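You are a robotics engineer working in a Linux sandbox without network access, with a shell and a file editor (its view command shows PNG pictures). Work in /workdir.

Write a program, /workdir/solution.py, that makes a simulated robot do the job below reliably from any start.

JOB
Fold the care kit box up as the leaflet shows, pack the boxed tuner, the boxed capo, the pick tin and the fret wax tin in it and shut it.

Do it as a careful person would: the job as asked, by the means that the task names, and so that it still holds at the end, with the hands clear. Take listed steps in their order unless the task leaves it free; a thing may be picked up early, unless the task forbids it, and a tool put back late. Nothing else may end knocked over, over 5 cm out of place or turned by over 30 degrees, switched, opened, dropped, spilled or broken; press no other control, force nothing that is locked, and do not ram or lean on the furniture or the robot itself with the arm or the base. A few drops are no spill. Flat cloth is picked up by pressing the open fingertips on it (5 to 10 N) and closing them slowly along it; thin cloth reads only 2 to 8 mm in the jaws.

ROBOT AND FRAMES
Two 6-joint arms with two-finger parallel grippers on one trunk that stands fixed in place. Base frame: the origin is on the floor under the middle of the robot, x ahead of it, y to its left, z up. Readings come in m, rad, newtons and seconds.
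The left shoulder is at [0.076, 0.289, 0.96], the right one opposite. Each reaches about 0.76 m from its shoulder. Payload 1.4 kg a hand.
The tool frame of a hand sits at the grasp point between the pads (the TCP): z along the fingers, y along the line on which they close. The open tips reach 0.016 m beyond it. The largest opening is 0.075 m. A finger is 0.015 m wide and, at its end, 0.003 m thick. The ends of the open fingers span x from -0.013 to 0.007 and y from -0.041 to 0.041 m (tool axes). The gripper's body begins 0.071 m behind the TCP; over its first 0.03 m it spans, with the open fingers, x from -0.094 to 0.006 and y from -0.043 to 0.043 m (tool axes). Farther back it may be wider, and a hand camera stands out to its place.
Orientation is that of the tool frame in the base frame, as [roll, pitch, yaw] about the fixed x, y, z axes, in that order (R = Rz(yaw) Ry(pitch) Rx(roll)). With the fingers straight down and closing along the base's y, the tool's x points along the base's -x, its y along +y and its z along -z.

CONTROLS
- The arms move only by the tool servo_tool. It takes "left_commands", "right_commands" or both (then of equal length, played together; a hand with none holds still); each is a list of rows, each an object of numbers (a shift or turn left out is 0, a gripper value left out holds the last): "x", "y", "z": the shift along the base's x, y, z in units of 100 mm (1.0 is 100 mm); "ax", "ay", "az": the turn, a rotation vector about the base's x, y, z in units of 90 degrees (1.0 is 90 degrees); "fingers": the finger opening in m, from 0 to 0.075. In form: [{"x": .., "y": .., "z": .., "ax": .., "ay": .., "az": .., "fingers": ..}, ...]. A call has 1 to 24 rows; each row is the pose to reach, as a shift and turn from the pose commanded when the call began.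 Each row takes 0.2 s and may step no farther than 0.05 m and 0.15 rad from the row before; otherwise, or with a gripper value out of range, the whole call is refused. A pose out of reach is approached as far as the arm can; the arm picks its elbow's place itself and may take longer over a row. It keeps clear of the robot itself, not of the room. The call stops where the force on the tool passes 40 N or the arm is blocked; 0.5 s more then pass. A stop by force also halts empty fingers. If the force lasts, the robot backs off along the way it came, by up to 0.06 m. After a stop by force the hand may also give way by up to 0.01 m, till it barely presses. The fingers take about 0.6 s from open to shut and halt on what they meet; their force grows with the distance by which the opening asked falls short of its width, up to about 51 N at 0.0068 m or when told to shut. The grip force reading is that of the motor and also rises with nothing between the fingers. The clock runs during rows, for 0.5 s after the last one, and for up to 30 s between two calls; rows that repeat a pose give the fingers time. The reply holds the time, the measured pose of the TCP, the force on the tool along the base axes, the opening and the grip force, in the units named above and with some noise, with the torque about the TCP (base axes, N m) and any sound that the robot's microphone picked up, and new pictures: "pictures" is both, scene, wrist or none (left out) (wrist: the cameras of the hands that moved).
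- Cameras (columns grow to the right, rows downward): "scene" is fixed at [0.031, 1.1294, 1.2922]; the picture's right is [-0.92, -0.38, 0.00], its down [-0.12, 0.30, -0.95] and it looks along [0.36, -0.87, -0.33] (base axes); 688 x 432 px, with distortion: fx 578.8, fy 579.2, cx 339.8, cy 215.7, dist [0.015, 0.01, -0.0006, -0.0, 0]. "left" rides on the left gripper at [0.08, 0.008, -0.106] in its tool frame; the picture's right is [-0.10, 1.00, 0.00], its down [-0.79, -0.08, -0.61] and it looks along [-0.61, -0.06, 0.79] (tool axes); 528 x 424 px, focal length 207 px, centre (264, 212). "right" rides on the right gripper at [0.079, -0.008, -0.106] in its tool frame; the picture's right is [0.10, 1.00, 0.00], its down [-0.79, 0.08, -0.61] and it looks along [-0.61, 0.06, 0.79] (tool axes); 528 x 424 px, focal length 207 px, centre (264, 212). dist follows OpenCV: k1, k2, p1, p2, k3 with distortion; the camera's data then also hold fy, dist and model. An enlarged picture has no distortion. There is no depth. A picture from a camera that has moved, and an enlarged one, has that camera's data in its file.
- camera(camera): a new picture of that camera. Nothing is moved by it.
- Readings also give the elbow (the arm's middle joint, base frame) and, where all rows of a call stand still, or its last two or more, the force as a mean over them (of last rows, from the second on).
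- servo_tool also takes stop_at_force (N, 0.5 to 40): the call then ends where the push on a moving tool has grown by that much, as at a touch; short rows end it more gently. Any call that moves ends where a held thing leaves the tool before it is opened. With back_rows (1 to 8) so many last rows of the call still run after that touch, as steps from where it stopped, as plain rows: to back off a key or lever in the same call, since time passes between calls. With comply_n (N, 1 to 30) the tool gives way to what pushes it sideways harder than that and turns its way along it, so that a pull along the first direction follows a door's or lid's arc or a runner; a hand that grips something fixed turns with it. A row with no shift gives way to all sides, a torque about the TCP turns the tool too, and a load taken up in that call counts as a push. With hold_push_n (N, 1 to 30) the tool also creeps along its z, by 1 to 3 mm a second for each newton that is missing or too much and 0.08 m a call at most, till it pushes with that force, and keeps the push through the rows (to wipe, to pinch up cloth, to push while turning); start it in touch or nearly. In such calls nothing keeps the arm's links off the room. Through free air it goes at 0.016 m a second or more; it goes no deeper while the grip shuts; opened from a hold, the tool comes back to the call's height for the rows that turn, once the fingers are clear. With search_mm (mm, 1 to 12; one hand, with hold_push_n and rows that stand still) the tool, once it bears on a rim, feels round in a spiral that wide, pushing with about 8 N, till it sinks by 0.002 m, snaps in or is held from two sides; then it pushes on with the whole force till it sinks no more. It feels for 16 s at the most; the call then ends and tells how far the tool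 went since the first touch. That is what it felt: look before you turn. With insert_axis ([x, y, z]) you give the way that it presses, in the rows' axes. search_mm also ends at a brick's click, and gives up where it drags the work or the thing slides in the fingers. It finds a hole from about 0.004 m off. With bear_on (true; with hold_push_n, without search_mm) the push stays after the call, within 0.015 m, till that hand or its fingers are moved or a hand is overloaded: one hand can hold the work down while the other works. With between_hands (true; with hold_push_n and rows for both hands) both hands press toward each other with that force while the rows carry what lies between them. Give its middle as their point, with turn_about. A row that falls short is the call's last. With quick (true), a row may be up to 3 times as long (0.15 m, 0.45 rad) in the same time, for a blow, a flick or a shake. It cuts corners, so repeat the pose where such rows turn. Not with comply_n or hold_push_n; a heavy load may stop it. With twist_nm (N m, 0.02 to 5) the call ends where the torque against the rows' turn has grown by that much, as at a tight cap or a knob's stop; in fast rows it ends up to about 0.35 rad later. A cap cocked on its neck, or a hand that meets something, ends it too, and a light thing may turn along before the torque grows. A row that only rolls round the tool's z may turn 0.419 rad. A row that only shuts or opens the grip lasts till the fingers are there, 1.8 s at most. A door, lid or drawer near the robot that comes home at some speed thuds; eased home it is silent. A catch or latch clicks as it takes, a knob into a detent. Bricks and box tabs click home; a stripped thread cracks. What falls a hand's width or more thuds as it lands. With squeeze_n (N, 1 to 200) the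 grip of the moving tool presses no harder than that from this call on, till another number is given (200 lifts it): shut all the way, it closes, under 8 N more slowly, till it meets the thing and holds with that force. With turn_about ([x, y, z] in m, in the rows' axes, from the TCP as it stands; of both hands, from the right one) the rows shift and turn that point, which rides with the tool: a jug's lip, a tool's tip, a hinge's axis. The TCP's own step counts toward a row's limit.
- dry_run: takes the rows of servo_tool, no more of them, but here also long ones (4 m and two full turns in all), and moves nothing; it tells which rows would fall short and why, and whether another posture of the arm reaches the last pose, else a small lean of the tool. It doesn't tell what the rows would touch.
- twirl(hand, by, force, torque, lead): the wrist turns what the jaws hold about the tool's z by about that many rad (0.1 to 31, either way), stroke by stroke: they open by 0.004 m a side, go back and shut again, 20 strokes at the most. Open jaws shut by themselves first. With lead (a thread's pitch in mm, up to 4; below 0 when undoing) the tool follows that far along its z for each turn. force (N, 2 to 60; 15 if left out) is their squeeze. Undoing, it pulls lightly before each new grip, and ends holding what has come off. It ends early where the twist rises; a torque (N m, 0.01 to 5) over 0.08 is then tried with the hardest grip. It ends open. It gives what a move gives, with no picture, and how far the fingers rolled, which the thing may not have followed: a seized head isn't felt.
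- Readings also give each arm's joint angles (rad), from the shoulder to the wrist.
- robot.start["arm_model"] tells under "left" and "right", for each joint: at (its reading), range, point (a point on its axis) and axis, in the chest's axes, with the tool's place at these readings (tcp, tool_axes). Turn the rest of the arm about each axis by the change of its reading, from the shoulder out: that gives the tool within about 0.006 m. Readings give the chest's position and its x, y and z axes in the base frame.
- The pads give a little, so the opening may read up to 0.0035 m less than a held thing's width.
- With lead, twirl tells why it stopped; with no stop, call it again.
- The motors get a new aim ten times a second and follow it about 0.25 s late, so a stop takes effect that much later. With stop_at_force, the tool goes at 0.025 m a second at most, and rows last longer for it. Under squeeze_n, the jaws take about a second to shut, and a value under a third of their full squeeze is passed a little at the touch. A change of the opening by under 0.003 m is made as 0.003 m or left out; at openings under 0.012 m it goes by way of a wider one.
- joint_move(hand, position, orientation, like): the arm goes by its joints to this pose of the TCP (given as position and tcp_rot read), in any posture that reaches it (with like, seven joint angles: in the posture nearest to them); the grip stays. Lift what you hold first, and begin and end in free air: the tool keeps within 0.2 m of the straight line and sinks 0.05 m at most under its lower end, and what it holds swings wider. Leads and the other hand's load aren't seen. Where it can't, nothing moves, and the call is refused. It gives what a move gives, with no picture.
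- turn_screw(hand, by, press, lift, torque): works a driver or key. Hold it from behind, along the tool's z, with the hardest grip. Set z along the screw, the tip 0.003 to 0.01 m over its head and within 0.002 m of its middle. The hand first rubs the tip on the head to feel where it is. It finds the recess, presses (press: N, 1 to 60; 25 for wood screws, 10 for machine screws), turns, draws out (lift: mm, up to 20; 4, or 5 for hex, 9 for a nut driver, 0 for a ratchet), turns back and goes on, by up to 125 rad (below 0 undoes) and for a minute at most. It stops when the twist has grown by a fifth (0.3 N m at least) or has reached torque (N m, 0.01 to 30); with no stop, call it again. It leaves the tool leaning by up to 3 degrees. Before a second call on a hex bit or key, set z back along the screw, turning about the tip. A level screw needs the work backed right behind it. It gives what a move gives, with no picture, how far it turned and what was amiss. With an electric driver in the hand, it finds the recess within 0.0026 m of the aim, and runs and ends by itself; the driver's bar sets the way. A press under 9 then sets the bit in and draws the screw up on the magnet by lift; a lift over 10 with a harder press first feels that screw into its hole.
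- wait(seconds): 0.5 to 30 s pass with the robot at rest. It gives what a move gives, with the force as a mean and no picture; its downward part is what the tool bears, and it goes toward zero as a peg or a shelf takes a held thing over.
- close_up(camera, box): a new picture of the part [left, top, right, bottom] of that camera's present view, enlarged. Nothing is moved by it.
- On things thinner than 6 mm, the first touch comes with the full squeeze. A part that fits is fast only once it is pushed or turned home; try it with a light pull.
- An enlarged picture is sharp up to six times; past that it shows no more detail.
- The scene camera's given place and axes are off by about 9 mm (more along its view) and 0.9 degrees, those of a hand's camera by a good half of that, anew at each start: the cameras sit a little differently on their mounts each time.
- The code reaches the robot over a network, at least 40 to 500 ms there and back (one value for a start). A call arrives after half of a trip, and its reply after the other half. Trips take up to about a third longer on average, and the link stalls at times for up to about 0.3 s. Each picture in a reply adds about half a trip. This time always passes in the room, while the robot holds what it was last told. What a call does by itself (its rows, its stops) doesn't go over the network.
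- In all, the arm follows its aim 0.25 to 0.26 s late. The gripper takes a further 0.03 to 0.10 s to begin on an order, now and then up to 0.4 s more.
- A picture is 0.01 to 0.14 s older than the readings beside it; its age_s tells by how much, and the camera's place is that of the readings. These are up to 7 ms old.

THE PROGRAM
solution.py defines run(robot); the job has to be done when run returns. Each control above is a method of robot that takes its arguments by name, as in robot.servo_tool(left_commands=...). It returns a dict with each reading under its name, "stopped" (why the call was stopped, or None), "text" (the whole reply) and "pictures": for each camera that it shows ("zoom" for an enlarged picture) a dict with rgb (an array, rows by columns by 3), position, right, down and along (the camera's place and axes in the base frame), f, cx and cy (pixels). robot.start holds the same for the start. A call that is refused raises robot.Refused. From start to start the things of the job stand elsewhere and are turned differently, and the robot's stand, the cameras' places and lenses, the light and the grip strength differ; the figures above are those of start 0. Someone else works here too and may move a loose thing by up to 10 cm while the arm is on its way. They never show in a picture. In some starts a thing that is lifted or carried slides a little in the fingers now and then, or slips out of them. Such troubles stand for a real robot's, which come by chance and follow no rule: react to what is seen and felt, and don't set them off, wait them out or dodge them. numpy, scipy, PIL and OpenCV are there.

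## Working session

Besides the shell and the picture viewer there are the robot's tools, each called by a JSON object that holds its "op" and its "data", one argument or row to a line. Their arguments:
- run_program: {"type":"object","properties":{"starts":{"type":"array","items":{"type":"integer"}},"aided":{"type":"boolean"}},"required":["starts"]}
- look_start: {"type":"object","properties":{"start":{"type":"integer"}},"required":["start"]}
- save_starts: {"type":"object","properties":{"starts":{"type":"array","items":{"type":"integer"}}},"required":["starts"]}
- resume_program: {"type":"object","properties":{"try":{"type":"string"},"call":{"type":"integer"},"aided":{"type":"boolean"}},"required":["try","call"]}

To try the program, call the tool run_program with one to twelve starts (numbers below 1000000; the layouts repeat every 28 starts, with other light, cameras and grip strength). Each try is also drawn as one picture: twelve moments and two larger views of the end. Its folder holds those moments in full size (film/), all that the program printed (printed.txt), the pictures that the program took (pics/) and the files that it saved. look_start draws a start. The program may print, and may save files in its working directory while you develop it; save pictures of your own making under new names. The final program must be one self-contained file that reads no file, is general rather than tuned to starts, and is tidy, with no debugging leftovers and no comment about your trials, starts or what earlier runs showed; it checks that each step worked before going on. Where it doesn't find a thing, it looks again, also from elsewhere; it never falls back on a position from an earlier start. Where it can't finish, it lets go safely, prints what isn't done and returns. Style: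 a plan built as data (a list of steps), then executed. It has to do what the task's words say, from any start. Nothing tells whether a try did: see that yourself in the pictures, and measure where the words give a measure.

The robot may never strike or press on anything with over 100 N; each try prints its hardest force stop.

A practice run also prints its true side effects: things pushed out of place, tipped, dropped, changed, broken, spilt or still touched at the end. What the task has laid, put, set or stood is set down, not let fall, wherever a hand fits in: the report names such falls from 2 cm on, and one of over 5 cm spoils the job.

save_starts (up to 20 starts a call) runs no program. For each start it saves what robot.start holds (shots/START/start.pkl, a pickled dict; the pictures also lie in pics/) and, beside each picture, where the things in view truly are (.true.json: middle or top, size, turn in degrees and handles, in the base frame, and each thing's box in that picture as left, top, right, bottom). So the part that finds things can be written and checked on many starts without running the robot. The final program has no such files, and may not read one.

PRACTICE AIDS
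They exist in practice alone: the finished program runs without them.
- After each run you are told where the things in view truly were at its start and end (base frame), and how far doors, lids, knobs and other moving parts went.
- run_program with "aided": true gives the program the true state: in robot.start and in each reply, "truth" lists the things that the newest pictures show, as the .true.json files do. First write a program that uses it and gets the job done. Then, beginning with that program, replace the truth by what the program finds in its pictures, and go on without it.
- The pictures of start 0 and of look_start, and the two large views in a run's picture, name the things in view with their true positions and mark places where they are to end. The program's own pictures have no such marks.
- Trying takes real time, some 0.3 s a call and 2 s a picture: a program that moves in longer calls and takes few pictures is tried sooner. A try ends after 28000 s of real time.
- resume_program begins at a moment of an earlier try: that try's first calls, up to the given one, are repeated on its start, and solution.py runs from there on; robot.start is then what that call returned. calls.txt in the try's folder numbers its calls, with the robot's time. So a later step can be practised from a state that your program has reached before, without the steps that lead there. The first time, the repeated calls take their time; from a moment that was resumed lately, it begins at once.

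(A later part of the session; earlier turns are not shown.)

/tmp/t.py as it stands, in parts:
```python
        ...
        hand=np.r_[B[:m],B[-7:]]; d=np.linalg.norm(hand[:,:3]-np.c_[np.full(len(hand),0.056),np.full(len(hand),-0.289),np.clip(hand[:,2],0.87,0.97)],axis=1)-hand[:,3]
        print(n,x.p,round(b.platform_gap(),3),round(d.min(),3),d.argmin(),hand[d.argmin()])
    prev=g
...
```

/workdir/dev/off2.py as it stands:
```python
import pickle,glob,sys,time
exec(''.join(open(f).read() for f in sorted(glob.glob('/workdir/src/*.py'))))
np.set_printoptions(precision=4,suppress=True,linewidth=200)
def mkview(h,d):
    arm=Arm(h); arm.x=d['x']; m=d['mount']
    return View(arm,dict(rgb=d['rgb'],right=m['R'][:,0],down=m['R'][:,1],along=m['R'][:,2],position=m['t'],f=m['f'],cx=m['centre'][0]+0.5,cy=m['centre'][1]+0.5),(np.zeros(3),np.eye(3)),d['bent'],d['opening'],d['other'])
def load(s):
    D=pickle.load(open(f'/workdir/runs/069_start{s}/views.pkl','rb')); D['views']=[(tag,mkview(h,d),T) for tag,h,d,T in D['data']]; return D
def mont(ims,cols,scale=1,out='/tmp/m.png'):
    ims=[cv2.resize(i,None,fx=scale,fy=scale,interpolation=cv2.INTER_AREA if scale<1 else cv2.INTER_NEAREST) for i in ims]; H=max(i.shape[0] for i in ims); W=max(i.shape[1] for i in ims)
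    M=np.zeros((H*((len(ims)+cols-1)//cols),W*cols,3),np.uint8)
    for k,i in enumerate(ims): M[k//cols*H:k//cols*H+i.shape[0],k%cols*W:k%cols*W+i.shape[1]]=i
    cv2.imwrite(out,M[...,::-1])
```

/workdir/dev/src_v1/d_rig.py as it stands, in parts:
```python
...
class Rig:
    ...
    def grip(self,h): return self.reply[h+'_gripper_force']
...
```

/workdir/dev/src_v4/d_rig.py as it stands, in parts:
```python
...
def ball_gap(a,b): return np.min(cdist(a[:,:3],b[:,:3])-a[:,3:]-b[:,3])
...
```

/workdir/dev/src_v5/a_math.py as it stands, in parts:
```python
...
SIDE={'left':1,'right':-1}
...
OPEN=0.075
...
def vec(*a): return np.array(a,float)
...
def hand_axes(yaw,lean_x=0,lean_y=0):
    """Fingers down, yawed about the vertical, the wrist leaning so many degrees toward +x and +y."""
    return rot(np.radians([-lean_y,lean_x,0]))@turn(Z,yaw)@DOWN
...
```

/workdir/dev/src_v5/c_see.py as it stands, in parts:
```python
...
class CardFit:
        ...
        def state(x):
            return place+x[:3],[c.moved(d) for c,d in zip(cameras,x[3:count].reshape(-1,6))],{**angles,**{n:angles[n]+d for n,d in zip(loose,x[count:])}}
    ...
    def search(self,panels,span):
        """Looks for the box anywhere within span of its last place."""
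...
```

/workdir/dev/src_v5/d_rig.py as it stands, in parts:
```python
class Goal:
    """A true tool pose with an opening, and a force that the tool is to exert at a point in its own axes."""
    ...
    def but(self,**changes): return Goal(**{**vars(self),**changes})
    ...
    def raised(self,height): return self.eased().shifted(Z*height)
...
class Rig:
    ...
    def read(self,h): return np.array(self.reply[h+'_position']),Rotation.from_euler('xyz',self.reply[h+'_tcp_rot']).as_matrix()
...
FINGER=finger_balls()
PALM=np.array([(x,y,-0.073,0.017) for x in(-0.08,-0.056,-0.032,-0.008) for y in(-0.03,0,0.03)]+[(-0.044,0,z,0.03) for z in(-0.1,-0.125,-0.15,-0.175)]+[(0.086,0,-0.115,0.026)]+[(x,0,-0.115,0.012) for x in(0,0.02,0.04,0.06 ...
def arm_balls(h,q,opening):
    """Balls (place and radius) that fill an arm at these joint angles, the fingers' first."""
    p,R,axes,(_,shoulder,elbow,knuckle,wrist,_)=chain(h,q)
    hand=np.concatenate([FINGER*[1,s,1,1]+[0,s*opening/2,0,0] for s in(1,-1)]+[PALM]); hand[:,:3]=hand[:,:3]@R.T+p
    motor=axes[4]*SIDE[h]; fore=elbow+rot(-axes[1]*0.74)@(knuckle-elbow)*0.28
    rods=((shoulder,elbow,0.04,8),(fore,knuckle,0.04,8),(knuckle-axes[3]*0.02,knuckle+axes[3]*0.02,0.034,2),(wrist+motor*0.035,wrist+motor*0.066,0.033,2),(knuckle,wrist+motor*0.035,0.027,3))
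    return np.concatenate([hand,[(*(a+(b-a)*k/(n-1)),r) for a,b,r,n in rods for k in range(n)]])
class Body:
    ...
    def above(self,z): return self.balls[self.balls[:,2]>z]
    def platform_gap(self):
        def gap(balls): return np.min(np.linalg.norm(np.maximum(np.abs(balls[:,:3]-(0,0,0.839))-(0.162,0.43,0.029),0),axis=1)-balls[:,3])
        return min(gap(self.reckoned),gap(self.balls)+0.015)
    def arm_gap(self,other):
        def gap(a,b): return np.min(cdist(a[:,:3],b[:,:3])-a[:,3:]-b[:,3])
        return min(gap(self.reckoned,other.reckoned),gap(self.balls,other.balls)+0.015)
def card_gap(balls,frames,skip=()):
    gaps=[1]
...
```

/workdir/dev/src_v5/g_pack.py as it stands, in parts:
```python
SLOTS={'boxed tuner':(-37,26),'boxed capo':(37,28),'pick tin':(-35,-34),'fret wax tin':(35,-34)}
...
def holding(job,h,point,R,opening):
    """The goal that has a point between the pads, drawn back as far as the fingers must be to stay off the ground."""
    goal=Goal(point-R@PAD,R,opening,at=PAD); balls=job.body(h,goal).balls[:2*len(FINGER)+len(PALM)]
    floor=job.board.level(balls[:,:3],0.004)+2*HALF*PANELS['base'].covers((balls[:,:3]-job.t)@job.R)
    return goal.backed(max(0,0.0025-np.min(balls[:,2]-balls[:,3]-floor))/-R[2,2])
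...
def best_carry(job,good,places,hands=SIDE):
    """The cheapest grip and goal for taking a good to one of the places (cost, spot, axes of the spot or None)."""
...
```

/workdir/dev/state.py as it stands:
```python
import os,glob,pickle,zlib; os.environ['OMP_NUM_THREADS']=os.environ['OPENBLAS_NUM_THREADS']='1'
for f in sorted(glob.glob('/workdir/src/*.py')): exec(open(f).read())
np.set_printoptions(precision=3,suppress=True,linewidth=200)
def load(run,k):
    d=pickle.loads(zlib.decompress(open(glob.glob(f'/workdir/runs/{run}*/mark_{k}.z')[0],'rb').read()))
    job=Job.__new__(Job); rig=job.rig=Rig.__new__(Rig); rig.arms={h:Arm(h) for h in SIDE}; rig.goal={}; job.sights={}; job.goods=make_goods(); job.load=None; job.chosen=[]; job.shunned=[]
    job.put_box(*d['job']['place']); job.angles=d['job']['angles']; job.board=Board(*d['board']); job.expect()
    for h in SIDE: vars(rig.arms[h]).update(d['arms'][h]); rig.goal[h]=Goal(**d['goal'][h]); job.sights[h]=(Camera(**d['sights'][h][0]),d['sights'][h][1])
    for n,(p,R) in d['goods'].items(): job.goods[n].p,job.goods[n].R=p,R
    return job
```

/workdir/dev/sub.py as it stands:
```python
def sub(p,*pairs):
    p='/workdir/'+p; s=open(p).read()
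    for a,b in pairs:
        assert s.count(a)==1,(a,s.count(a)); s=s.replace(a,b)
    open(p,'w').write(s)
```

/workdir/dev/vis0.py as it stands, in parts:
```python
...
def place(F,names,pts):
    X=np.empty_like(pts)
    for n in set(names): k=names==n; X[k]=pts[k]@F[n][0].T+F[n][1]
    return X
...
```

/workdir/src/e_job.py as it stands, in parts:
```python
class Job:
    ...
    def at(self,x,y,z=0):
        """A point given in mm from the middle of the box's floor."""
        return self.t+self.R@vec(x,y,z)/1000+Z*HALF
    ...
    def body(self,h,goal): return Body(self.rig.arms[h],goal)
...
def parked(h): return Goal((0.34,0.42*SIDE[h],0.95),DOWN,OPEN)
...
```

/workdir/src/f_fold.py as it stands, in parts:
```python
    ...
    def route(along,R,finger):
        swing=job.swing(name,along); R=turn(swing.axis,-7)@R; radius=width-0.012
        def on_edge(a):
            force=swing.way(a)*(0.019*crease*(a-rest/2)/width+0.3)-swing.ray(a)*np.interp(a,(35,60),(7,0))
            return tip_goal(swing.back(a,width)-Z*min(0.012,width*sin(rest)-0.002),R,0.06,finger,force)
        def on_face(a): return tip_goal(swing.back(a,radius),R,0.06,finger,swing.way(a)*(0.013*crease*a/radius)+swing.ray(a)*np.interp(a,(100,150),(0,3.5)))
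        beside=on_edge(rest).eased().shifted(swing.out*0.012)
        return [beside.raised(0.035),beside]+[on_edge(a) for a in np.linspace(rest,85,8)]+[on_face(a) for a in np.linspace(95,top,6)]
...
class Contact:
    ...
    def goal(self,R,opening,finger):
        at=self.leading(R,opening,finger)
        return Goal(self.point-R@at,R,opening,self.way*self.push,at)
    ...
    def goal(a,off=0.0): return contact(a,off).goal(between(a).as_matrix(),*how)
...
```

View /tmp/m.png

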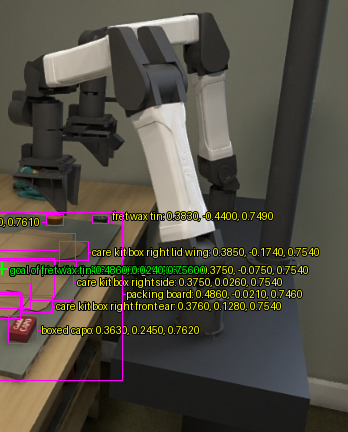

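```bash
cd /workdir && python3 - <<'P'
exec(open('/workdir/dev/sub.py').read())
sub('src/d_rig.py',("    rods=((shoulder,elbow,0.04,8),","    rods=((shoulder-vec(0.02,0,0.07),shoulder,0.035,3),(shoulder,elbow,0.04,8),"),
('''    def platform_gap(self):
        def gap(balls): return np.min(np.linalg.norm(np.maximum(np.abs(balls[:,:3]-(0,0,0.839))-(0.162,0.43,0.029),0),axis=1)-balls[:,3])
        return min(gap(self.reckoned),gap(self.balls)+0.015)
    def arm_gap(self,other):
        def gap(a,b): return np.min(cdist(a[:,:3],b[:,:3])-a[:,3:]-b[:,3])
        return min(gap(self.reckoned,other.reckoned),gap(self.balls,other.balls)+0.015)
''','''    def own_gap(self):
        """The gap between the arm and the platform, and between the hand and the shoulder."""
        def gap(balls):
            loose=np.delete(balls,np.s_[HAND:HAND+3],0); outside=np.maximum(np.abs(loose[:,:3]-(0,0,0.839))-(0.162,0.43,0.029),0)
            return min(np.min(np.linalg.norm(outside,axis=1)-loose[:,3]),ball_gap(balls[:HAND],balls[HAND:HAND+11])+0.01)
        return min(gap(self.reckoned),gap(self.balls)+0.015)
    def arm_gap(self,other): return min(ball_gap(self.reckoned,other.reckoned),ball_gap(self.balls,other.balls)+0.015)
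'''),("def arm_balls(h,q,opening):","HAND=2*len(FINGER)+len(PALM)\ndef ball_gap(a,b): return np.min(cdist(a[:,:3],b[:,:3])-a[:,3:]-b[:,3])\ndef arm_balls(h,q,opening):"))
sub('src/g_pack.py',("balls[:2*len(FINGER)+len(PALM)]","balls[:HAND]"))
P
sed -i 's/platform_gap/own_gap/g' src/*.py /tmp/t.py; cat > /tmp/t2.py <<'E'
exec(open('/workdir/dev/state.py').read())
job=load('100_start35',26); good=job.goods['fret wax tin']
plan=best_carry(job,good,[(0,job.at(*SLOTS[good.name]),job.place[2])]); grip=plan[1]; h=grip.hand
room,path=job.route(h,grip.goal.raised(0.055).but(opening=OPEN)); print(h,room,[g.p.round(2).tolist() for g in path])
for h in SIDE: print(job.body(h,parked(h)).own_gap())
print(job.body('right',Goal((0.215,-0.25,0.9),hand_axes(0),OPEN)).own_gap(),job.body('right',Goal((0.215,-0.25,0.9),hand_axes(180),OPEN)).own_gap())
E
python3 /tmp/t2.py; grep -n "^def hand_axes" -A3 src/a_math.py
```

```text
right 0.004121329608658639 [[0.37, -0.01, 0.95], [0.37, -0.01, 0.95], [0.33, -0.07, 0.95], [0.3, -0.13, 0.95], [0.28, -0.19, 0.95], [0.28, -0.25, 0.95], [0.3, -0.31, 0.95], [0.32, -0.37, 0.95], [0.36, -0.43, 0.95], [0.36, -0.43, 0.95], [0.36, -0.43, 0.81]]
0.052
0.052
0.01606076048237498 0.0051267050344158665
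40:def hand_axes(yaw,lean_x=0,lean_y=0):
41-    """Fingers down, yawed about the vertical, the wrist leaning so many degrees toward +x and +y."""
42-    return rot(np.radians([-lean_y,lean_x,0]))@turn(Z,yaw)@DOWN
43-def solve(residuals,x,sigma,scale,prior=0,rounds=3):
```

```bash
cd /workdir && export OMP_NUM_THREADS=1 OPENBLAS_NUM_THREADS=1 && (python3 dev/fake.py 3 | tail -2 & python3 dev/fake.py 9 | tail -2; wait); ./mk "CHEAT=False"
```

```text
3 j4 -0.5 10.89 j4 3.0 -1.4Traceback (most recent call last):
  File "/workdir/dev/fake.py", line 82, in <module>
    for n in sys.argv[1:]: print(n,end=''); dry(layout(int(n)%28),seed=int(n))
                                            ~~~^^^^^^^^^^^^^^^^^^^^^^^^^^^^^^^
  File "/workdir/dev/fake.py", line 75, in dry
    g=[min(g[0],a.arm_gap(b)),min(g[1],a.platform_gap(),b.platform_gap())]
                                       ^^^^^^^^^^^^^^
AttributeError: 'Body' object has no attribute 'platform_gap'
Traceback (most recent call last):
  File "/workdir/dev/fake.py", line 82, in <module>
    for n in sys.argv[1:]: print(n,end=''); dry(layout(int(n)%28),seed=int(n))
                                            ~~~^^^^^^^^^^^^^^^^^^^^^^^^^^^^^^^
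  File "/workdir/dev/fake.py", line 75, in dry
    g=[min(g[0],a.arm_gap(b)),min(g[1],a.platform_gap(),b.platform_gap())]
                                       ^^^^^^^^^^^^^^
AttributeError: 'Body' object has no attribute 'platform_gap'
```

{"op": "run_program", "data": {
  "starts": [29,31,32,34,37,39],
  "aided": true
}}

```text
start 29: the program ran to its end; ended at 1533 s after 588 calls; force stops 0; side effects: none; picture: runs/111_start29/film.png
truly, at the start (base frame, m): care kit box middle [0.377, 0.125, 0.754], turned -176.0 degrees; boxed tuner middle [0.451, 0.469, 0.764], turned 40.0 degrees; care kit box inside top [0.378, 0.123, 0.756], turned -176.0 degrees; boxed capo middle [0.269, 0.436, 0.762], turned -69.0 degrees; pick tin middle [0.527, -0.251, 0.761], turned -15.0 degrees; fret wax tin middle [0.404, -0.301, 0.762], turned -74.0 degrees; care kit box front wall middle [0.371, 0.225, 0.754], turned to -0.0 degrees (shut 90.0, open 0.0); care kit box wall top middle [0.369, 0.253, 0.754], turned to -0.0 degrees (shut 90.0, open 0.0); care kit box right front ear middle [0.26, 0.22, 0.754], turned to -0.0 degrees (shut 90.0, open 0.0); care kit box inner wall middle [0.367, 0.28, 0.754], turned to 0.0 degrees (shut 90.0, open 0.0); care kit box right side middle [0.267, 0.117, 0.754], turned to 0.0 degrees (shut 90.0, open 0.0); care kit box left front ear middle [0.481, 0.235, 0.754], turned to -0.0 degrees (shut 90.0, open 0.0); packing board middle [0.381, 0.078, 0.746], turned -86.0 degrees; care kit box left side middle [0.488, 0.132, 0.754], turned to 0.0 degrees (shut 90.0, open 0.0); care kit box back wall middle [0.384, 0.024, 0.754], turned to -0.0 degrees (shut 90.0, open 0.0); care kit box right back ear middle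 [0.274, 0.017, 0.754], turned to 0.0 degrees (shut 90.0, open 0.0)
truly, at the end (base frame, m): care kit box middle [0.402, 0.037, 0.755], turned -178.0 degrees; boxed tuner middle [0.452, 0.469, 0.764], turned 40.0 degrees; care kit box inside top [0.402, 0.035, 0.756], turned -178.0 degrees; boxed capo middle [0.269, 0.435, 0.762], turned -69.0 degrees; pick tin middle [0.462, -0.361, 0.748], turned -30.0 degrees; fret wax tin middle [0.378, -0.36, 0.749], turned -75.0 degrees; care kit box lid flap middle [0.413, -0.217, 0.837], turned to 62.6 degrees (shut 90.0, open 0.0); care kit box right lid wing middle [0.329, -0.151, 0.804], turned to 93.1 degrees (shut 90.0, open 0.0); care kit box lid middle [0.41, -0.152, 0.786], turned to 25.9 degrees (shut 90.0, open 0.0); teal t-shirt middle [0.558, -0.58, 0.772], its own corners (two of the hem, then the upper outer ends) [[0.479, -0.585, 0.741], [0.551, -0.576, 0.741], [0.608, -0.679, 0.741], [0.503, -0.504, 0.741]], the middle of its top edge [0.642, -0.603, 0.745], 20% lying open; care kit box left lid wing middle [0.491, -0.144, 0.804], turned to 91.5 degrees (shut 90.0, open 0.0); care kit box wall top middle [0.399, 0.11, 0.803], turned to 79.9 degrees (shut 90.0, open 0.0); care kit box front wall middle [0.398, 0.113, 0.779], turned to 89.5 degrees (shut 90.0, open 0.0); care kit box inner wall middle [0.399, 0.106, 0.78], turned to 99.1 degrees (shut 90.0, open 0.0); packing board middle [0.381, 0.078, 0.746], turned -86.0 degrees; care kit box back wall middle [0.406, -0.064, 0.754], turned to -0.0 degrees (shut 90.0, open 0.0)
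truly, parts that move: care kit box front wall turns from 90 (shut) to 0 (open) degrees: -0 at the start, -0.5 to 91.1 on the way, 89.5 at the end; care kit box wall top turns from 90 (shut) to 0 (open) degrees: -0 at the start, -0 to 80.8 on the way, 79.9 at the end; care kit box right front ear turns from 90 (shut) to 0 (open) degrees: -0 at the start, -1.4 to 141.3 on the way, 89.6 at the end; care kit box inner wall turns from 90 (shut) to 0 (open) degrees: 0 at the start, -0.1 to 132.9 on the way, 99.1 at the end; care kit box right side turns from 90 (shut) to 0 (open) degrees: 0 at the start, 0 to 134.6 on the way, 88.7 at the end; care kit box left front ear turns from 90 (shut) to 0 (open) degrees: -0 at the start, -2.1 to 146.4 on the way, 89.6 at the end; care kit box left side turns from 90 (shut) to 0 (open) degrees: 0 at the start, 0 to 135.4 on the way, 88.7 at the end; care kit box back wall turns from 90 (shut) to 0 (open) degrees: -0 at the start, -1.4 to 0.3 on the way, -0 at the end
FAILED 22 raise the back wall
steps 22 calls 586 998s ['start the inner wall x2', 'raise the back wall x4']

start 31: the program ran to its end; ended at 1697 s after 610 calls; force stops 0; side effects: none; picture: runs/111_start31/film.png
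truly, at the start (base frame, m): care kit box middle [0.392, 0.229, 0.754], turned 166.0 degrees; boxed tuner middle [0.483, 0.494, 0.764], turned -18.0 degrees; care kit box inside top [0.391, 0.227, 0.756], turned 166.0 degrees; boxed capo middle [0.207, 0.462, 0.762], turned 57.0 degrees; pick tin middle [0.43, -0.186, 0.761], turned -108.0 degrees; fret wax tin middle [0.479, -0.267, 0.762], turned 76.0 degrees; care kit box lid flap middle [0.321, -0.049, 0.754], turned to 0.0 degrees (shut 90.0, open 0.0); care kit box right lid wing middle [0.246, 0.06, 0.754], turned to 0.0 degrees (shut 90.0, open 0.0); care kit box lid middle [0.343, 0.039, 0.754], turned to 0.0 degrees (shut 90.0, open 0.0); care kit box right side middle [0.285, 0.256, 0.754], turned to -0.0 degrees (shut 90.0, open 0.0); care kit box right front ear middle [0.31, 0.355, 0.754], turned to -0.0 degrees (shut 90.0, open 0.0); care kit box right back ear middle [0.26, 0.159, 0.754], turned to 0.0 degrees (shut 90.0, open 0.0); packing board middle [0.358, 0.115, 0.746], turned -89.0 degrees; care kit box left lid wing middle [0.44, 0.011, 0.754], turned to 0.0 degrees (shut 90.0, open 0.0); care kit box front wall middle [0.417, 0.327, 0.754], turned to -0.0 degrees (shut 90.0, open 0.0); care kit box back wall middle [0.367, 0.131, 0.754], turned to -0.0 degrees (shut 90.0, open 0.0)
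truly, at the end (base frame, m): care kit box middle [0.372, 0.056, 0.754], turned 179.0 degrees; boxed tuner middle [0.483, 0.494, 0.764], turned -18.0 degrees; care kit box inside top [0.372, 0.054, 0.756], turned 179.0 degrees; boxed capo middle [0.207, 0.461, 0.762], turned 57.0 degrees; pick tin middle [0.44, -0.329, 0.748], turned -124.0 degrees; fret wax tin middle [0.358, -0.328, 0.749], turned 75.0 degrees; care kit box lid flap middle [0.367, -0.188, 0.855], turned to 60.6 degrees (shut 90.0, open 0.0); teal t-shirt middle [0.558, -0.53, 0.772], its own corners (two of the hem, then the upper outer ends) [[0.479, -0.535, 0.741], [0.551, -0.526, 0.741], [0.608, -0.629, 0.741], [0.503, -0.454, 0.741]], the middle of its top edge [0.642, -0.553, 0.745], 20% lying open; care kit box lid middle [0.368, -0.129, 0.798], turned to 26.8 degrees (shut 90.0, open 0.0); care kit box wall top middle [0.373, 0.13, 0.803], turned to 77.1 degrees (shut 90.0, open 0.0); care kit box right lid wing middle [0.286, -0.12, 0.815], turned to 89.2 degrees (shut 90.0, open 0.0); care kit box front wall middle [0.373, 0.133, 0.779], turned to 89.6 degrees (shut 90.0, open 0.0); care kit box inner wall middle [0.373, 0.126, 0.78], turned to 101.8 degrees (shut 90.0, open 0.0); care kit box left lid wing middle [0.451, -0.123, 0.815], turned to 89.7 degrees (shut 90.0, open 0.0); packing board middle [0.359, 0.115, 0.746], turned -89.0 degrees; care kit box right side middle [0.285, 0.058, 0.779], turned to 88.6 degrees (shut 90.0, open 0.0)
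truly, parts that move: care kit box lid flap turns from 90 (shut) to 0 (open) degrees: 0 at the start, 0 to 106.7 on the way, 60.6 at the end; care kit box right lid wing turns from 90 (shut) to 0 (open) degrees: 0 at the start, 0 to 161.7 on the way, 89.2 at the end; care kit box lid turns from 90 (shut) to 0 (open) degrees: 0 at the start, -0.1 to 26.8 on the way, 26.8 at the end; care kit box right side turns from 90 (shut) to 0 (open) degrees: -0 at the start, -0 to 134 on the way, 88.6 at the end; care kit box right front ear turns from 90 (shut) to 0 (open) degrees: -0 at the start, -1.1 to 140.7 on the way, 89.6 at the end; care kit box right back ear turns from 90 (shut) to 0 (open) degrees: 0 at the start, -0.6 to 143.4 on the way, 84.1 at the end; care kit box left lid wing turns from 90 (shut) to 0 (open) degrees: 0 at the start, 0 to 151.5 on the way, 89.7 at the end; care kit box front wall turns from 90 (shut) to 0 (open) degrees: -0 at the start, -0.3 to 90.8 on the way, 89.6 at the end
FAILED 22 raise the back wall
steps 22 calls 608 1091s ['start the inner wall x2', 'start the far side x2', 'raise the back wall x4']

start 32: the program ran to its end; ended at 1338 s after 496 calls; force stops 4, the hardest at 57 N; side effects: care box lid is still touched; picture: runs/111_start32/film.png
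truly, at the start (base frame, m): care kit box middle [0.508, 0.005, 0.754], turned -179.0 degrees; boxed tuner middle [0.541, 0.225, 0.764], turned 91.0 degrees; care kit box inside top [0.508, 0.003, 0.756], turned -179.0 degrees; boxed capo middle [0.375, 0.206, 0.762], turned -156.0 degrees; pick tin middle [0.473, -0.445, 0.757], turned -27.0 degrees; fret wax tin middle [0.572, -0.45, 0.756], turned 114.0 degrees; care kit box right lid wing middle [0.41, -0.196, 0.754], turned to 0.0 degrees (shut 90.0, open 0.0); care kit box right back ear middle [0.399, -0.097, 0.754], turned to 0.0 degrees (shut 90.0, open 0.0); red plug middle [0.375, 0.613, 0.747], turned 13.0 degrees; red plug middle [0.415, 0.613, 0.747], turned 171.0 degrees; care kit box right side middle [0.398, 0.004, 0.754], turned to 0.0 degrees (shut 90.0, open 0.0); yellow plug middle [0.445, 0.613, 0.747], turned 119.0 degrees; care kit box lid middle [0.51, -0.192, 0.754], turned to 0.0 degrees (shut 90.0, open 0.0); care kit box back wall middle [0.509, -0.096, 0.754], turned to -0.0 degrees (shut 90.0, open 0.0); care kit box lid flap middle [0.511, -0.282, 0.754], turned to 0.0 degrees (shut 90.0, open 0.0); packing board middle [0.509, -0.042, 0.746], turned -89.0 degrees
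truly, at the end (base frame, m): care kit box middle [0.49, 0.036, 0.755], turned -176.0 degrees; care kit box inside top [0.49, 0.034, 0.756], turned -176.0 degrees; boxed capo middle [0.377, -0.492, 0.749], turned 150.0 degrees; pick tin middle [0.473, -0.448, 0.756], turned -26.0 degrees; fret wax tin middle [0.572, -0.453, 0.755], turned 115.0 degrees; care kit box right lid wing middle [0.404, -0.169, 0.762], turned to 26.0 degrees (shut 90.0, open 0.0); care kit box lid middle [0.502, -0.16, 0.754], turned to 0.3 degrees (shut 90.0, open 0.0); care kit box lid flap middle [0.508, -0.251, 0.755], turned to 0.5 degrees (shut 90.0, open 0.0); care kit box right back ear middle [0.435, -0.045, 0.779], turned to 80.4 degrees (shut 90.0, open 0.0); care kit box back wall middle [0.496, -0.065, 0.755], turned to -0.4 degrees (shut 90.0, open 0.0); packing board middle [0.509, -0.041, 0.746], turned -89.0 degrees; care kit box left lid wing middle [0.602, -0.157, 0.755], turned to 0.2 degrees (shut 90.0, open 0.0); care kit box left back ear middle [0.554, -0.036, 0.779], turned to 83.7 degrees (shut 90.0, open 0.0); care kit box right side middle [0.403, 0.031, 0.779], turned to 89.9 degrees (shut 90.0, open 0.0); care kit box left side middle [0.576, 0.041, 0.779], turned to 89.9 degrees (shut 90.0, open 0.0); care kit box inner wall middle [0.485, 0.106, 0.78], turned to 97.5 degrees (shut 90.0, open 0.0)
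truly, parts that move: care kit box right lid wing turns from 90 (shut) to 0 (open) degrees: 0 at the start, 0 to 49.2 on the way, 26 at the end; care kit box right back ear turns from 90 (shut) to 0 (open) degrees: 0 at the start, -1.3 to 142.3 on the way, 80.4 at the end; care kit box right side turns from 90 (shut) to 0 (open) degrees: 0 at the start, 0 to 134.9 on the way, 89.9 at the end; care kit box lid turns from 90 (shut) to 0 (open) degrees: 0 at the start, -0.2 to 2.9 on the way, 0.3 at the end; care kit box back wall turns from 90 (shut) to 0 (open) degrees: -0 at the start, -1 to 0.4 on the way, -0.4 at the end; care kit box lid flap turns from 90 (shut) to 0 (open) degrees: 0 at the start, 0 to 0.5 on the way, 0.5 at the end; care kit box right front ear turns from 90 (shut) to 0 (open) degrees: -0 at the start, -1.3 to 140.1 on the way, 89.6 at the end; care kit box front wall turns from 90 (shut) to 0 (open) degrees: -0 at the start, -0.3 to 90.9 on the way, 89.5 at the end
start the inner wall: the box is not where it was
start the inner wall: the box is not where it was
start the near side: stopped in row 8 (left hand): the force on the tool passed its limit at 57 N (the readings are from after the stop); the commanded pose is now the measured one
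start the near wing: stopped in row 2 (right hand): the force on the tool passed its limit at 48 N (the readings are from after the stop); the commanded pose is now the measured one
start the near wing: the right hand has no clear way
start the near wing: the right hand has no clear way
start the near wing: the right hand has no clear way
start the near wing: the right hand has no clear way
start the near wing: the right hand has no clear way
start the near wing: the right hand has no clear way
FAILED 15 start the near wing
steps 15 calls 496 906s ['start the inner wall x2', 'start the near side x2', 'fold the far back ear in x2']
let go the right hand has no clear way

start 34: the program ran to its end; ended at 2096 s after 757 calls; force stops 0; side effects: none; picture: runs/111_start34/film.png
truly, at the start (base frame, m): care kit box middle [0.482, 0.172, 0.754], turned -180.0 degrees; boxed tuner middle [0.607, 0.393, 0.764], turned 104.0 degrees; care kit box inside top [0.482, 0.171, 0.756], turned -180.0 degrees; boxed capo middle [0.357, 0.394, 0.762], turned 31.0 degrees; pick tin middle [0.364, -0.225, 0.761], turned -85.0 degrees; fret wax tin middle [0.614, -0.212, 0.762], turned -57.0 degrees; care kit box right lid wing middle [0.384, -0.028, 0.754], turned to 0.0 degrees (shut 90.0, open 0.0); care kit box right back ear middle [0.373, 0.071, 0.754], turned to 0.0 degrees (shut 90.0, open 0.0); care kit box right side middle [0.372, 0.172, 0.754], turned to 0.0 degrees (shut 90.0, open 0.0); care kit box right front ear middle [0.371, 0.274, 0.754], turned to -0.0 degrees (shut 90.0, open 0.0); care kit box lid middle [0.484, -0.024, 0.754], turned to 0.0 degrees (shut 90.0, open 0.0); care kit box lid flap middle [0.485, -0.115, 0.754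], turned to 0.0 degrees (shut 90.0, open 0.0); care kit box back wall middle [0.483, 0.072, 0.754], turned to -0.0 degrees (shut 90.0, open 0.0); packing board middle [0.483, 0.126, 0.746], turned -90.0 degrees; care kit box front wall middle [0.482, 0.273, 0.754], turned to -0.0 degrees (shut 90.0, open 0.0); care kit box wall top middle [0.481, 0.301, 0.754], turned to -0.0 degrees (shut 90.0, open 0.0)
truly, at the end (base frame, m): care kit box middle [0.394, 0.069, 0.754], turned -177.0 degrees; care kit box wall top middle [0.391, 0.143, 0.803], turned to 76.6 degrees (shut 90.0, open 0.0); care kit box front wall middle [0.39, 0.146, 0.779], turned to 89.6 degrees (shut 90.0, open 0.0); care kit box right front ear middle [0.333, 0.14, 0.779], turned to 89.6 degrees (shut 90.0, open 0.0); care kit box inner wall middle [0.391, 0.139, 0.78], turned to 102.3 degrees (shut 90.0, open 0.0); care kit box lid flap middle [0.391, 0.134, 0.776], turned to 84.7 degrees (shut 90.0, open 0.0); teal t-shirt middle [0.658, -0.531, 0.772], its own corners (two of the hem, then the upper outer ends) [[0.579, -0.535, 0.741], [0.651, -0.527, 0.741], [0.707, -0.629, 0.741], [0.603, -0.454, 0.741]], the middle of its top edge [0.742, -0.553, 0.745], 20% lying open; packing board middle [0.483, 0.126, 0.746], turned -90.0 degrees; care kit box lid middle [0.394, 0.062, 0.799], turned to 95.1 degrees (shut 90.0, open 0.0); care kit box right side middle [0.308, 0.065, 0.779], turned to 89.7 degrees (shut 90.0, open 0.0); care kit box right lid wing middle [0.314, 0.06, 0.781], turned to 94.6 degrees (shut 90.0, open 0.0); yellow plug middle [0.395, 0.763, 0.747], turned 119.0 degrees; care kit box left side middle [0.481, 0.073, 0.779], turned to 89.7 degrees (shut 90.0, open 0.0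); yellow plug middle [0.435, 0.763, 0.747], turned 168.0 degrees; blue plug middle [0.465, 0.763, 0.747], turned 31.0 degrees; blue plug middle [0.505, 0.763, 0.747], turned 170.0 degrees
truly, parts that move: care kit box right lid wing turns from 90 (shut) to 0 (open) degrees: 0 at the start, 0 to 161.3 on the way, 94.6 at the end; care kit box right back ear turns from 90 (shut) to 0 (open) degrees: 0 at the start, -2 to 140.4 on the way, 89.7 at the end; care kit box right side turns from 90 (shut) to 0 (open) degrees: 0 at the start, 0 to 135.4 on the way, 89.7 at the end; care kit box right front ear turns from 90 (shut) to 0 (open) degrees: -0 at the start, -2.1 to 142.6 on the way, 89.6 at the end; care kit box lid turns from 90 (shut) to 0 (open) degrees: 0 at the start, -0.6 to 95.1 on the way, 95.1 at the end; care kit box lid flap turns from 90 (shut) to 0 (open) degrees: 0 at the start, 0 to 108.6 on the way, 84.7 at the end; care kit box back wall turns from 90 (shut) to 0 (open) degrees: -0 at the start, -0.5 to 90.5 on the way, 87.6 at the end; care kit box front wall turns from 90 (shut) to 0 (open) degrees: -0 at the start, -0.5 to 91.7 on the way, 89.6 at the end
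clear the way: the boxed tuner is not between the fingers
steps 29 calls 755 1352s ['clear the way x2', 'start the inner wall x2', 'start the near side x2']

start 37: the program ran to its end; ended at 1781 s after 759 calls; force stops 0; side effects: none; picture: runs/111_start37/film.png
truly, at the start (base frame, m): care kit box middle [0.518, 0.085, 0.754], turned -171.0 degrees; boxed tuner middle [0.547, 0.344, 0.764], turned -25.0 degrees; care kit box inside top [0.519, 0.084, 0.756], turned -171.0 degrees; boxed capo middle [0.345, 0.322, 0.762], turned -17.0 degrees; pick tin middle [0.456, -0.346, 0.756], turned 62.0 degrees; fret wax tin middle [0.599, -0.348, 0.757], turned 44.0 degrees; care kit box right front ear middle [0.392, 0.168, 0.754], turned to -0.0 degrees (shut 90.0, open 0.0); care kit box right side middle [0.409, 0.067, 0.754], turned to -0.0 degrees (shut 90.0, open 0.0); care kit box right lid wing middle [0.452, -0.128, 0.754], turned to 0.0 degrees (shut 90.0, open 0.0); care kit box wall top middle [0.497, 0.212, 0.754], turned to 0.0 degrees (shut 90.0, open 0.0); care kit box inner wall middle [0.493, 0.238, 0.754], turned to 0.0 degrees (shut 90.0, open 0.0); care kit box front wall middle [0.502, 0.185, 0.754], turned to -0.0 degrees (shut 90.0, open 0.0); care kit box right back ear middle [0.426, -0.032, 0.754], turned to 0.0 degrees (shut 90.0, open 0.0); packing board middle [0.485, 0.059, 0.746], turned -92.0 degrees; care kit box lid middle [0.55, -0.108, 0.754], turned to 0.0 degrees (shut 90.0, open 0.0); care kit box back wall middle [0.535, -0.014, 0.754], turned to -0.0 degrees (shut 90.0, open 0.0)
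truly, at the end (base frame, m): care kit box middle [0.411, 0.029, 0.754], turned 174.0 degrees; care kit box right front ear middle [0.361, 0.108, 0.779], turned to 89.6 degrees (shut 90.0, open 0.0); care kit box wall top middle [0.418, 0.103, 0.803], turned to 78.4 degrees (shut 90.0, open 0.0); care kit box front wall middle [0.419, 0.106, 0.779], turned to 89.5 degrees (shut 90.0, open 0.0); care kit box inner wall middle [0.418, 0.099, 0.78], turned to 100.6 degrees (shut 90.0, open 0.0); care kit box lid flap middle [0.417, 0.094, 0.778], turned to 85.4 degrees (shut 90.0, open 0.0); teal t-shirt middle [0.658, -0.58, 0.772], its own corners (two of the hem, then the upper outer ends) [[0.579, -0.585, 0.741], [0.651, -0.576, 0.741], [0.708, -0.679, 0.741], [0.603, -0.504, 0.741]], the middle of its top edge [0.742, -0.603, 0.745], 20% lying open; green plug middle [0.535, 0.713, 0.747], turned 130.0 degrees; care kit box back wall middle [0.404, -0.048, 0.779], turned to 87.5 degrees (shut 90.0, open 0.0); care kit box right side middle [0.325, 0.038, 0.779], turned to 89.5 degrees (shut 90.0, open 0.0); care kit box right lid wing middle [0.331, 0.033, 0.782], turned to 94.6 degrees (shut 90.0, open 0.0); care kit box lid middle [0.41, 0.022, 0.8], turned to 94.3 degrees (shut 90.0, open 0.0); green plug middle [0.575, 0.713, 0.747], turned 166.0 degrees; packing board middle [0.485, 0.059, 0.746], turned -92.0 degrees; white plug middle [0.605, 0.721, 0.745], turned 121.0 degrees
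truly, parts that move: care kit box right front ear turns from 90 (shut) to 0 (open) degrees: -0 at the start, -1.3 to 140.3 on the way, 89.6 at the end; care kit box right side turns from 90 (shut) to 0 (open) degrees: -0 at the start, -0 to 134.2 on the way, 89.5 at the end; care kit box right lid wing turns from 90 (shut) to 0 (open) degrees: 0 at the start, 0 to 160.6 on the way, 94.6 at the end; care kit box wall top turns from 90 (shut) to 0 (open) degrees: 0 at the start, -0.3 to 80.9 on the way, 78.4 at the end; care kit box inner wall turns from 90 (shut) to 0 (open) degrees: 0 at the start, -0.4 to 132 on the way, 100.6 at the end; care kit box front wall turns from 90 (shut) to 0 (open) degrees: -0 at the start, -0.3 to 92.6 on the way, 89.5 at the end; care kit box right back ear turns from 90 (shut) to 0 (open) degrees: 0 at the start, -0.2 to 141.7 on the way, 89.7 at the end; care kit box lid turns from 90 (shut) to 0 (open) degrees: 0 at the start, -1.3 to 94.3 on the way, 94.3 at the end
steps 29 calls 757 1210s ['start the inner wall x2', 'start the near side x2', 'roll the front wall over x2']

start 39: the program ran to its end; ended at 1921 s after 817 calls; force stops 1, the hardest at 40 N; side effects: none; picture: runs/111_start39/film.png
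truly, at the start (base frame, m): care kit box middle [0.508, 0.155, 0.754], turned -179.0 degrees; boxed tuner middle [0.636, 0.457, 0.764], turned 25.0 degrees; care kit box inside top [0.508, 0.154, 0.756], turned -179.0 degrees; boxed capo middle [0.447, 0.507, 0.76], turned 115.0 degrees; pick tin middle [0.529, -0.238, 0.761], turned -34.0 degrees; fret wax tin middle [0.607, -0.241, 0.762], turned 79.0 degrees; care kit box right front ear middle [0.396, 0.256, 0.754], turned to -0.0 degrees (shut 90.0, open 0.0); care kit box right side middle [0.397, 0.154, 0.754], turned to 0.0 degrees (shut 90.0, open 0.0); care kit box front wall middle [0.506, 0.256, 0.754], turned to -0.0 degrees (shut 90.0, open 0.0); care kit box wall top middle [0.506, 0.284, 0.754], turned to 0.0 degrees (shut 90.0, open 0.0); care kit box inner wall middle [0.506, 0.311, 0.754], turned to 0.0 degrees (shut 90.0, open 0.0); care kit box right back ear middle [0.399, 0.054, 0.754], turned to 0.0 degrees (shut 90.0, open 0.0); packing board middle [0.508, 0.109, 0.746], turned -89.0 degrees; care kit box back wall middle [0.509, 0.055, 0.754], turned to -0.0 degrees (shut 90.0, open 0.0); care kit box left front ear middle [0.617, 0.259, 0.754], turned to -0.0 degrees (shut 90.0, open 0.0); care kit box right lid wing middle [0.41, -0.045, 0.754], turned to 0.0 degrees (shut 90.0, open 0.0)
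truly, at the end (base frame, m): care kit box middle [0.407, 0.05, 0.754], turned -180.0 degrees; care kit box wall top middle [0.407, 0.123, 0.803], turned to 75.6 degrees (shut 90.0, open 0.0); care kit box right front ear middle [0.349, 0.123, 0.779], turned to 89.6 degrees (shut 90.0, open 0.0); care kit box front wall middle [0.407, 0.126, 0.779], turned to 89.6 degrees (shut 90.0, open 0.0); care kit box inner wall middle [0.407, 0.119, 0.781], turned to 103.3 degrees (shut 90.0, open 0.0); care kit box lid flap middle [0.407, 0.115, 0.778], turned to 85.5 degrees (shut 90.0, open 0.0); packing board middle [0.508, 0.109, 0.746], turned -89.0 degrees; care kit box right side middle [0.32, 0.05, 0.779], turned to 89.5 degrees (shut 90.0, open 0.0); care kit box right lid wing middle [0.326, 0.045, 0.782], turned to 91.9 degrees (shut 90.0, open 0.0); care kit box lid middle [0.407, 0.043, 0.8], turned to 94.3 degrees (shut 90.0, open 0.0); teal t-shirt middle [0.708, -0.531, 0.772], its own corners (two of the hem, then the upper outer ends) [[0.629, -0.535, 0.741], [0.701, -0.527, 0.741], [0.757, -0.629, 0.741], [0.653, -0.454, 0.741]], the middle of its top edge [0.792, -0.553, 0.745], 20% lying open; care kit box back wall middle [0.407, -0.028, 0.779], turned to 87.5 degrees (shut 90.0, open 0.0); care kit box left side middle [0.494, 0.05, 0.779], turned to 89.5 degrees (shut 90.0, open 0.0)
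truly, parts that move: care kit box right front ear turns from 90 (shut) to 0 (open) degrees: -0 at the start, -1.4 to 139.5 on the way, 89.6 at the end; care kit box right side turns from 90 (shut) to 0 (open) degrees: 0 at the start, 0 to 135 on the way, 89.5 at the end; care kit box front wall turns from 90 (shut) to 0 (open) degrees: -0 at the start, -0.3 to 91.6 on the way, 89.6 at the end; care kit box wall top turns from 90 (shut) to 0 (open) degrees: 0 at the start, -0.2 to 81.1 on the way, 75.6 at the end; care kit box inner wall turns from 90 (shut) to 0 (open) degrees: 0 at the start, 0 to 132.8 on the way, 103.3 at the end; care kit box right back ear turns from 90 (shut) to 0 (open) degrees: 0 at the start, -1.4 to 147.7 on the way, 89.7 at the end; care kit box back wall turns from 90 (shut) to 0 (open) degrees: -0 at the start, -1.4 to 90.5 on the way, 87.5 at the end; care kit box left front ear turns from 90 (shut) to 0 (open) degrees: -0 at the start, -3.4 to 142.1 on the way, 89.6 at the end
start the lid flap: stopped in row 3 (right hand): the force on the tool passed its limit at 40 N (the readings are from after the stop); the commanded pose is now the measured one
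steps 29 calls 815 1304s ['start the inner wall x2', 'start the near side x2', 'fold the far side up x2', 'fold the far back ear in x2', 'start the near wing x2', 'start the lid flap x2']
```

```bash
cd /workdir; sed -i 's/platform_gap/own_gap/g' dev/*.py; ./sm 111 | cut -c1-2600
```

```text
== 111_start29 |0: . |1: s s s s |2: s s s s |3: . <slid [-19, 98, -1] > [0, 18, 0]> I=13/15 I=29/31 |4: N=17/20 |5: N=81/79 |6: F=18/22 |7: F=77/80 |8: F=68/70,FF=84/86 |9: N=74/72,NF=87/84 |10: F=63/65,FB=69/66 |11: N=76/73,NB=85/85 |12: F=79/80 |13: N=82/80 |14:Traceback (most recent call last):
  File "<stdin>", line 9, in <module>
  File "<stdin>", line 9, in <genexpr>
ValueError: invalid literal for int() with base 10: '1.9'
```

```bash
cd /workdir && python3 - <<'P'
exec(open('/workdir/dev/sub.py').read())
sub('sm',("        elif ' measure ' in l:","        elif 'measure track' in l: print(' t'+''.join(re.findall(r'\\[.*?\\]',l)[:1]).replace(' ',''),end='')\n        elif ' measure ' in l:"))
P
./sm 111_start29 | sed 's/.*|14:/|14:/'; ./sm 111_start31 | sed 's/.*|14:/|14:/'; ./sm 111_start32; ./sm 111_start37 | sed 's/.*|13:/|13:/; s/|15:.*//'
```

```text
|14: t[1.9,-2.6,0.3] t[-0.4,2.2,-0.0] <>> 364 heard click, click> W=90/90,I=99/98 |15: NW=25/26 |16: NW=94/93 |17: FW=22/25 |18: FW=88/92 |19: [-2,-5,0]LF=23/26!@481 |20: [0,-6,1]LF=69/62!@504 |21: B=14/-0,L=0/22!@521 |22: B=14/-0,L=0/23!@538 B=16/-0,L=0/24!@554 B=16/-0,L=0/25!@570 B=16/-0,L=0/26,LF=56/63!@586
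|14: t[-1.2,-1.1,-0.5] t[0.6,2.1,0.0] <>> 371 heard click, click> W=90/90,I=99/99 |15: NW=21/24 |16: NW=94/93 |17: [5,-2,-1]FW=20/27!@449 |18: FW=87/90 |19: [0,-5,1]LF=22/25!@495 |20: [1,-8,0]LF=71/60!@521 |21: B=18/6,L=0/21,LF=71/60!@537 |22: B=18/6,L=0/23,LF=68/60,FW=83/90!@554 B=18/6,L=0/24,LF=67/60,FW=80/90!@572 B=20/6,L=0/26,LF=100/60,FW=79/90!@590 B=20/6,L=0/27,LF=101/61,FW=79/90!@608
== 111_start32 |0: . |1: s s s s |2: s s s s s |3: <63 confirm FAILED [0, 0, 0]> <TROUBLE in slide 63 Trouble('the box is not where it was')> . <73 confirm FAILED [-1, 0, 0]> <TROUBLE in slide 73 Trouble('the box is not where it was')> . . <slid [21, -25, 0] > [-2, -8, -1]> I=14/14 I=24/27 |4: <TROUBLE 141 Trouble('stopped in row 8 (left hand): the force on the tool passed its limit at 57 N (the reading> N=11/13 N=24/26 |5: . <slid [16, -11, 5] > [-5, -2, 1]> N=84/80 |6: . <slid [80, -1, 1] > [5, -3, 0]> F=19/21 |7: F=77/80 |8: F=68/69,FF=85/84 |9: N=76/74,NF=85/83 |10: F=64/64,FB=66/67 F=68/68,FB=84/84 |11: N=74/73,NB=84/84 |12: F=79/80 |13: . <slid [13, 0, 3] > [-8, -3, 1]> N=84/80 |14: t[2.6,-2.5,-0.4] t[0.6,3.7,-0.0] <>> 461 heard click, click> <f 461 l False want [37. 75. 50.] is [38. 71. 43.] [-10. -14.  31.]> W=90/89,I=99/94 |15: . <slid [-89, 8, 0] > [-3, 0, 0]> <TROUBLE 496 Trouble('stopped in row 2 (right hand): the force on the tool passed its limit at 48 N (the readin>
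|13: N=83/80 |14: t[-1.6,-3.5,0.0] <f 378 l False want [-20.  44.  46.] is [-23.  52.  52.] [ 6.  4. 26.]> W=51/53,I=57/48 t[-0.4,-2.5,-0.1] t[0.9,2.7,-0.1] <>> 465 heard click, click> W=90/90,I=99/98 
```

```bash
cd /workdir && ./sm 111_start31 | sed 's/|14:.*//; s/.*|6:/|6:/'; for r in 098 099 100 111; do ./sm $r | python3 -c "
import sys,re
for l in sys.stdin:
    m=re.search(r'\|10:(.*?)\|11:(.*?)\|12',l); b=re.search(r'\|21:(.*?)\|22',l); f=re.search(r'\|8:(.*?)\|9:(.*?)\|10',l)
    if m: print(l.split()[1],*[re.findall(n+r'=(\S+?/\d+)',g) for n,g in(('FF',f[1]),('NF',f[2]),('FB',m[1]),('NB',m[2]))],b and b[1][:40])
"; done; grep -E "^    # (48[0-9]|49[0-9]) " runs/111_start32/log.txt | cut -c1-150; grep -A12 "^15 " runs/111_start32/log.txt | grep -v "#" | head
```

```text
|6: [5,0,0]F=17/20!@164 [5,0,0]F=28/33!@185 |7: [5,0,0]F=76/79!@211 |8: [5,-1,0]F=68/69,FF=86/84!@227 |9: N=75/73,NF=84/83 |10: [5,1,0]F=62/64,FB=73/73!@261 |11: N=78/75,NB=84/85 |12: [5,0,0]F=78/80!@289 |13: N=78/80 
098_start0 [] [] [] []  FW=24/26 
098_start1 [] [] [] []  FW=18/21 
098_start10 [] [] [] []  FW=26/27 
098_start4 [] [] [] []  FW=24/26 
098_start7 [] [] [] []  FW=23/25 
098_start8 [] [] ['0/-10,N=72/79'] [] None
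099_start11 ['86/85'] ['86/83'] ['64/67', '82/85'] ['86/85']  B=18/19 
099_start12 ['88/83'] ['81/82'] ['85/86'] ['86/84']  B=20/16 
099_start3 ['82/82'] ['88/85'] ['84/84'] ['84/84']  B=20/20 
099_start6 ['86/84'] ['83/82'] ['82/84'] ['82/84']  B=20/20 
099_start9 ['88/86'] ['84/82'] ['83/86'] ['81/87']  B=20/20 
100_start0 ['88/85'] ['82/80'] ['66/67', '82/85'] ['78/84']  B=18/19 
100_start13 ['84/84'] ['87/84'] ['86/86'] ['80/83'] None
100_start2 ['84/81'] ['85/84'] ['69/69'] ['86/86'] None
100_start35 ['86/88'] ['84/84'] ['84/86'] ['84/84']  B=19/20 
100_start5 ['86/84'] ['84/82'] ['68/65', '82/82'] ['86/85'] None
100_start8 ['88/85'] ['86/86'] ['84/85'] ['84/84']  B=19/20 
111_start29 ['84/86'] ['87/84'] ['69/66'] ['85/85']  B=14/-0,L=0/22!@521 
111_start31 ['86/84'] ['84/83'] ['73/73'] ['84/85']  B=18/6,L=0/21,LF=71/60!@537 
111_start32 ['85/84'] ['85/83'] ['66/67', '84/84'] ['84/84'] None
111_start34 ['85/85'] ['84/84'] ['85/85'] ['84/83']  . <slid [13, -7, -3] > [-3, 2, -1]> B=1
111_start37 ['86/85'] ['85/83'] ['84/85'] ['84/84']  B=20/20 
111_start39 ['86/84'] ['82/82'] ['64/67', '82/84'] ['88/87']  B=22/20 
    # 480 servo l9 [423, -16, 922] F[5, -5, 1] o75  
    # 481 servo l2 [423, -16, 923] F[6, -4, 0] o75  
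    # 482 servo l19 [339, 429, 950] F[-2, -1, -2] o75  
    # 483 servo r17 [433, -45, 918] F[-2, -1, 1] o75  
    # 484 servo r2 [433, -45, 917] F[-2, -2, 1] o75  
    # 485 servo r20 [394, -177, 832] F[3, 1, 0] o75  
    # 486 servo r2 [392, -179, 832] F[4, 1, -1] o75  
    # 487 servo r6 [396, -184, 784] F[0, 1, 3] o75  
    # 488 servo r2 [396, -184, 784] F[-4, -1, 2] o75  
    # 489 servo r2 [396, -183, 778] F[-3, 0, 2] o75  
    # 490 servo r2 [397, -183, 778] F[-3, 0, 2] o75  
    # 491 servo r6 [394, -184, 771] F[2, -1, 20] o75  
    # 492 servo r2 [391, -184, 769] F[1, -2, 26] o75  
    # 493 servo r2 [391, -185, 768] F[3, 1, 28] o75  
    # 494 servo r4 [394, -185, 768] F[-2, -2, 26] o63  
    # 495 servo r14 [411, -186, 772] F[-8, -2, 19] o46  
    # 496 servo r9 [411, -182, 780] F[-11, -2, 8] o65 stopped in row 2 (right hand): the force on the tool passed its limit at 48 N (the readings are 
15 start the near wing call 472 837s
  474 confirm [1.5, 0.2, -0.2] [2, -1, 1]
```

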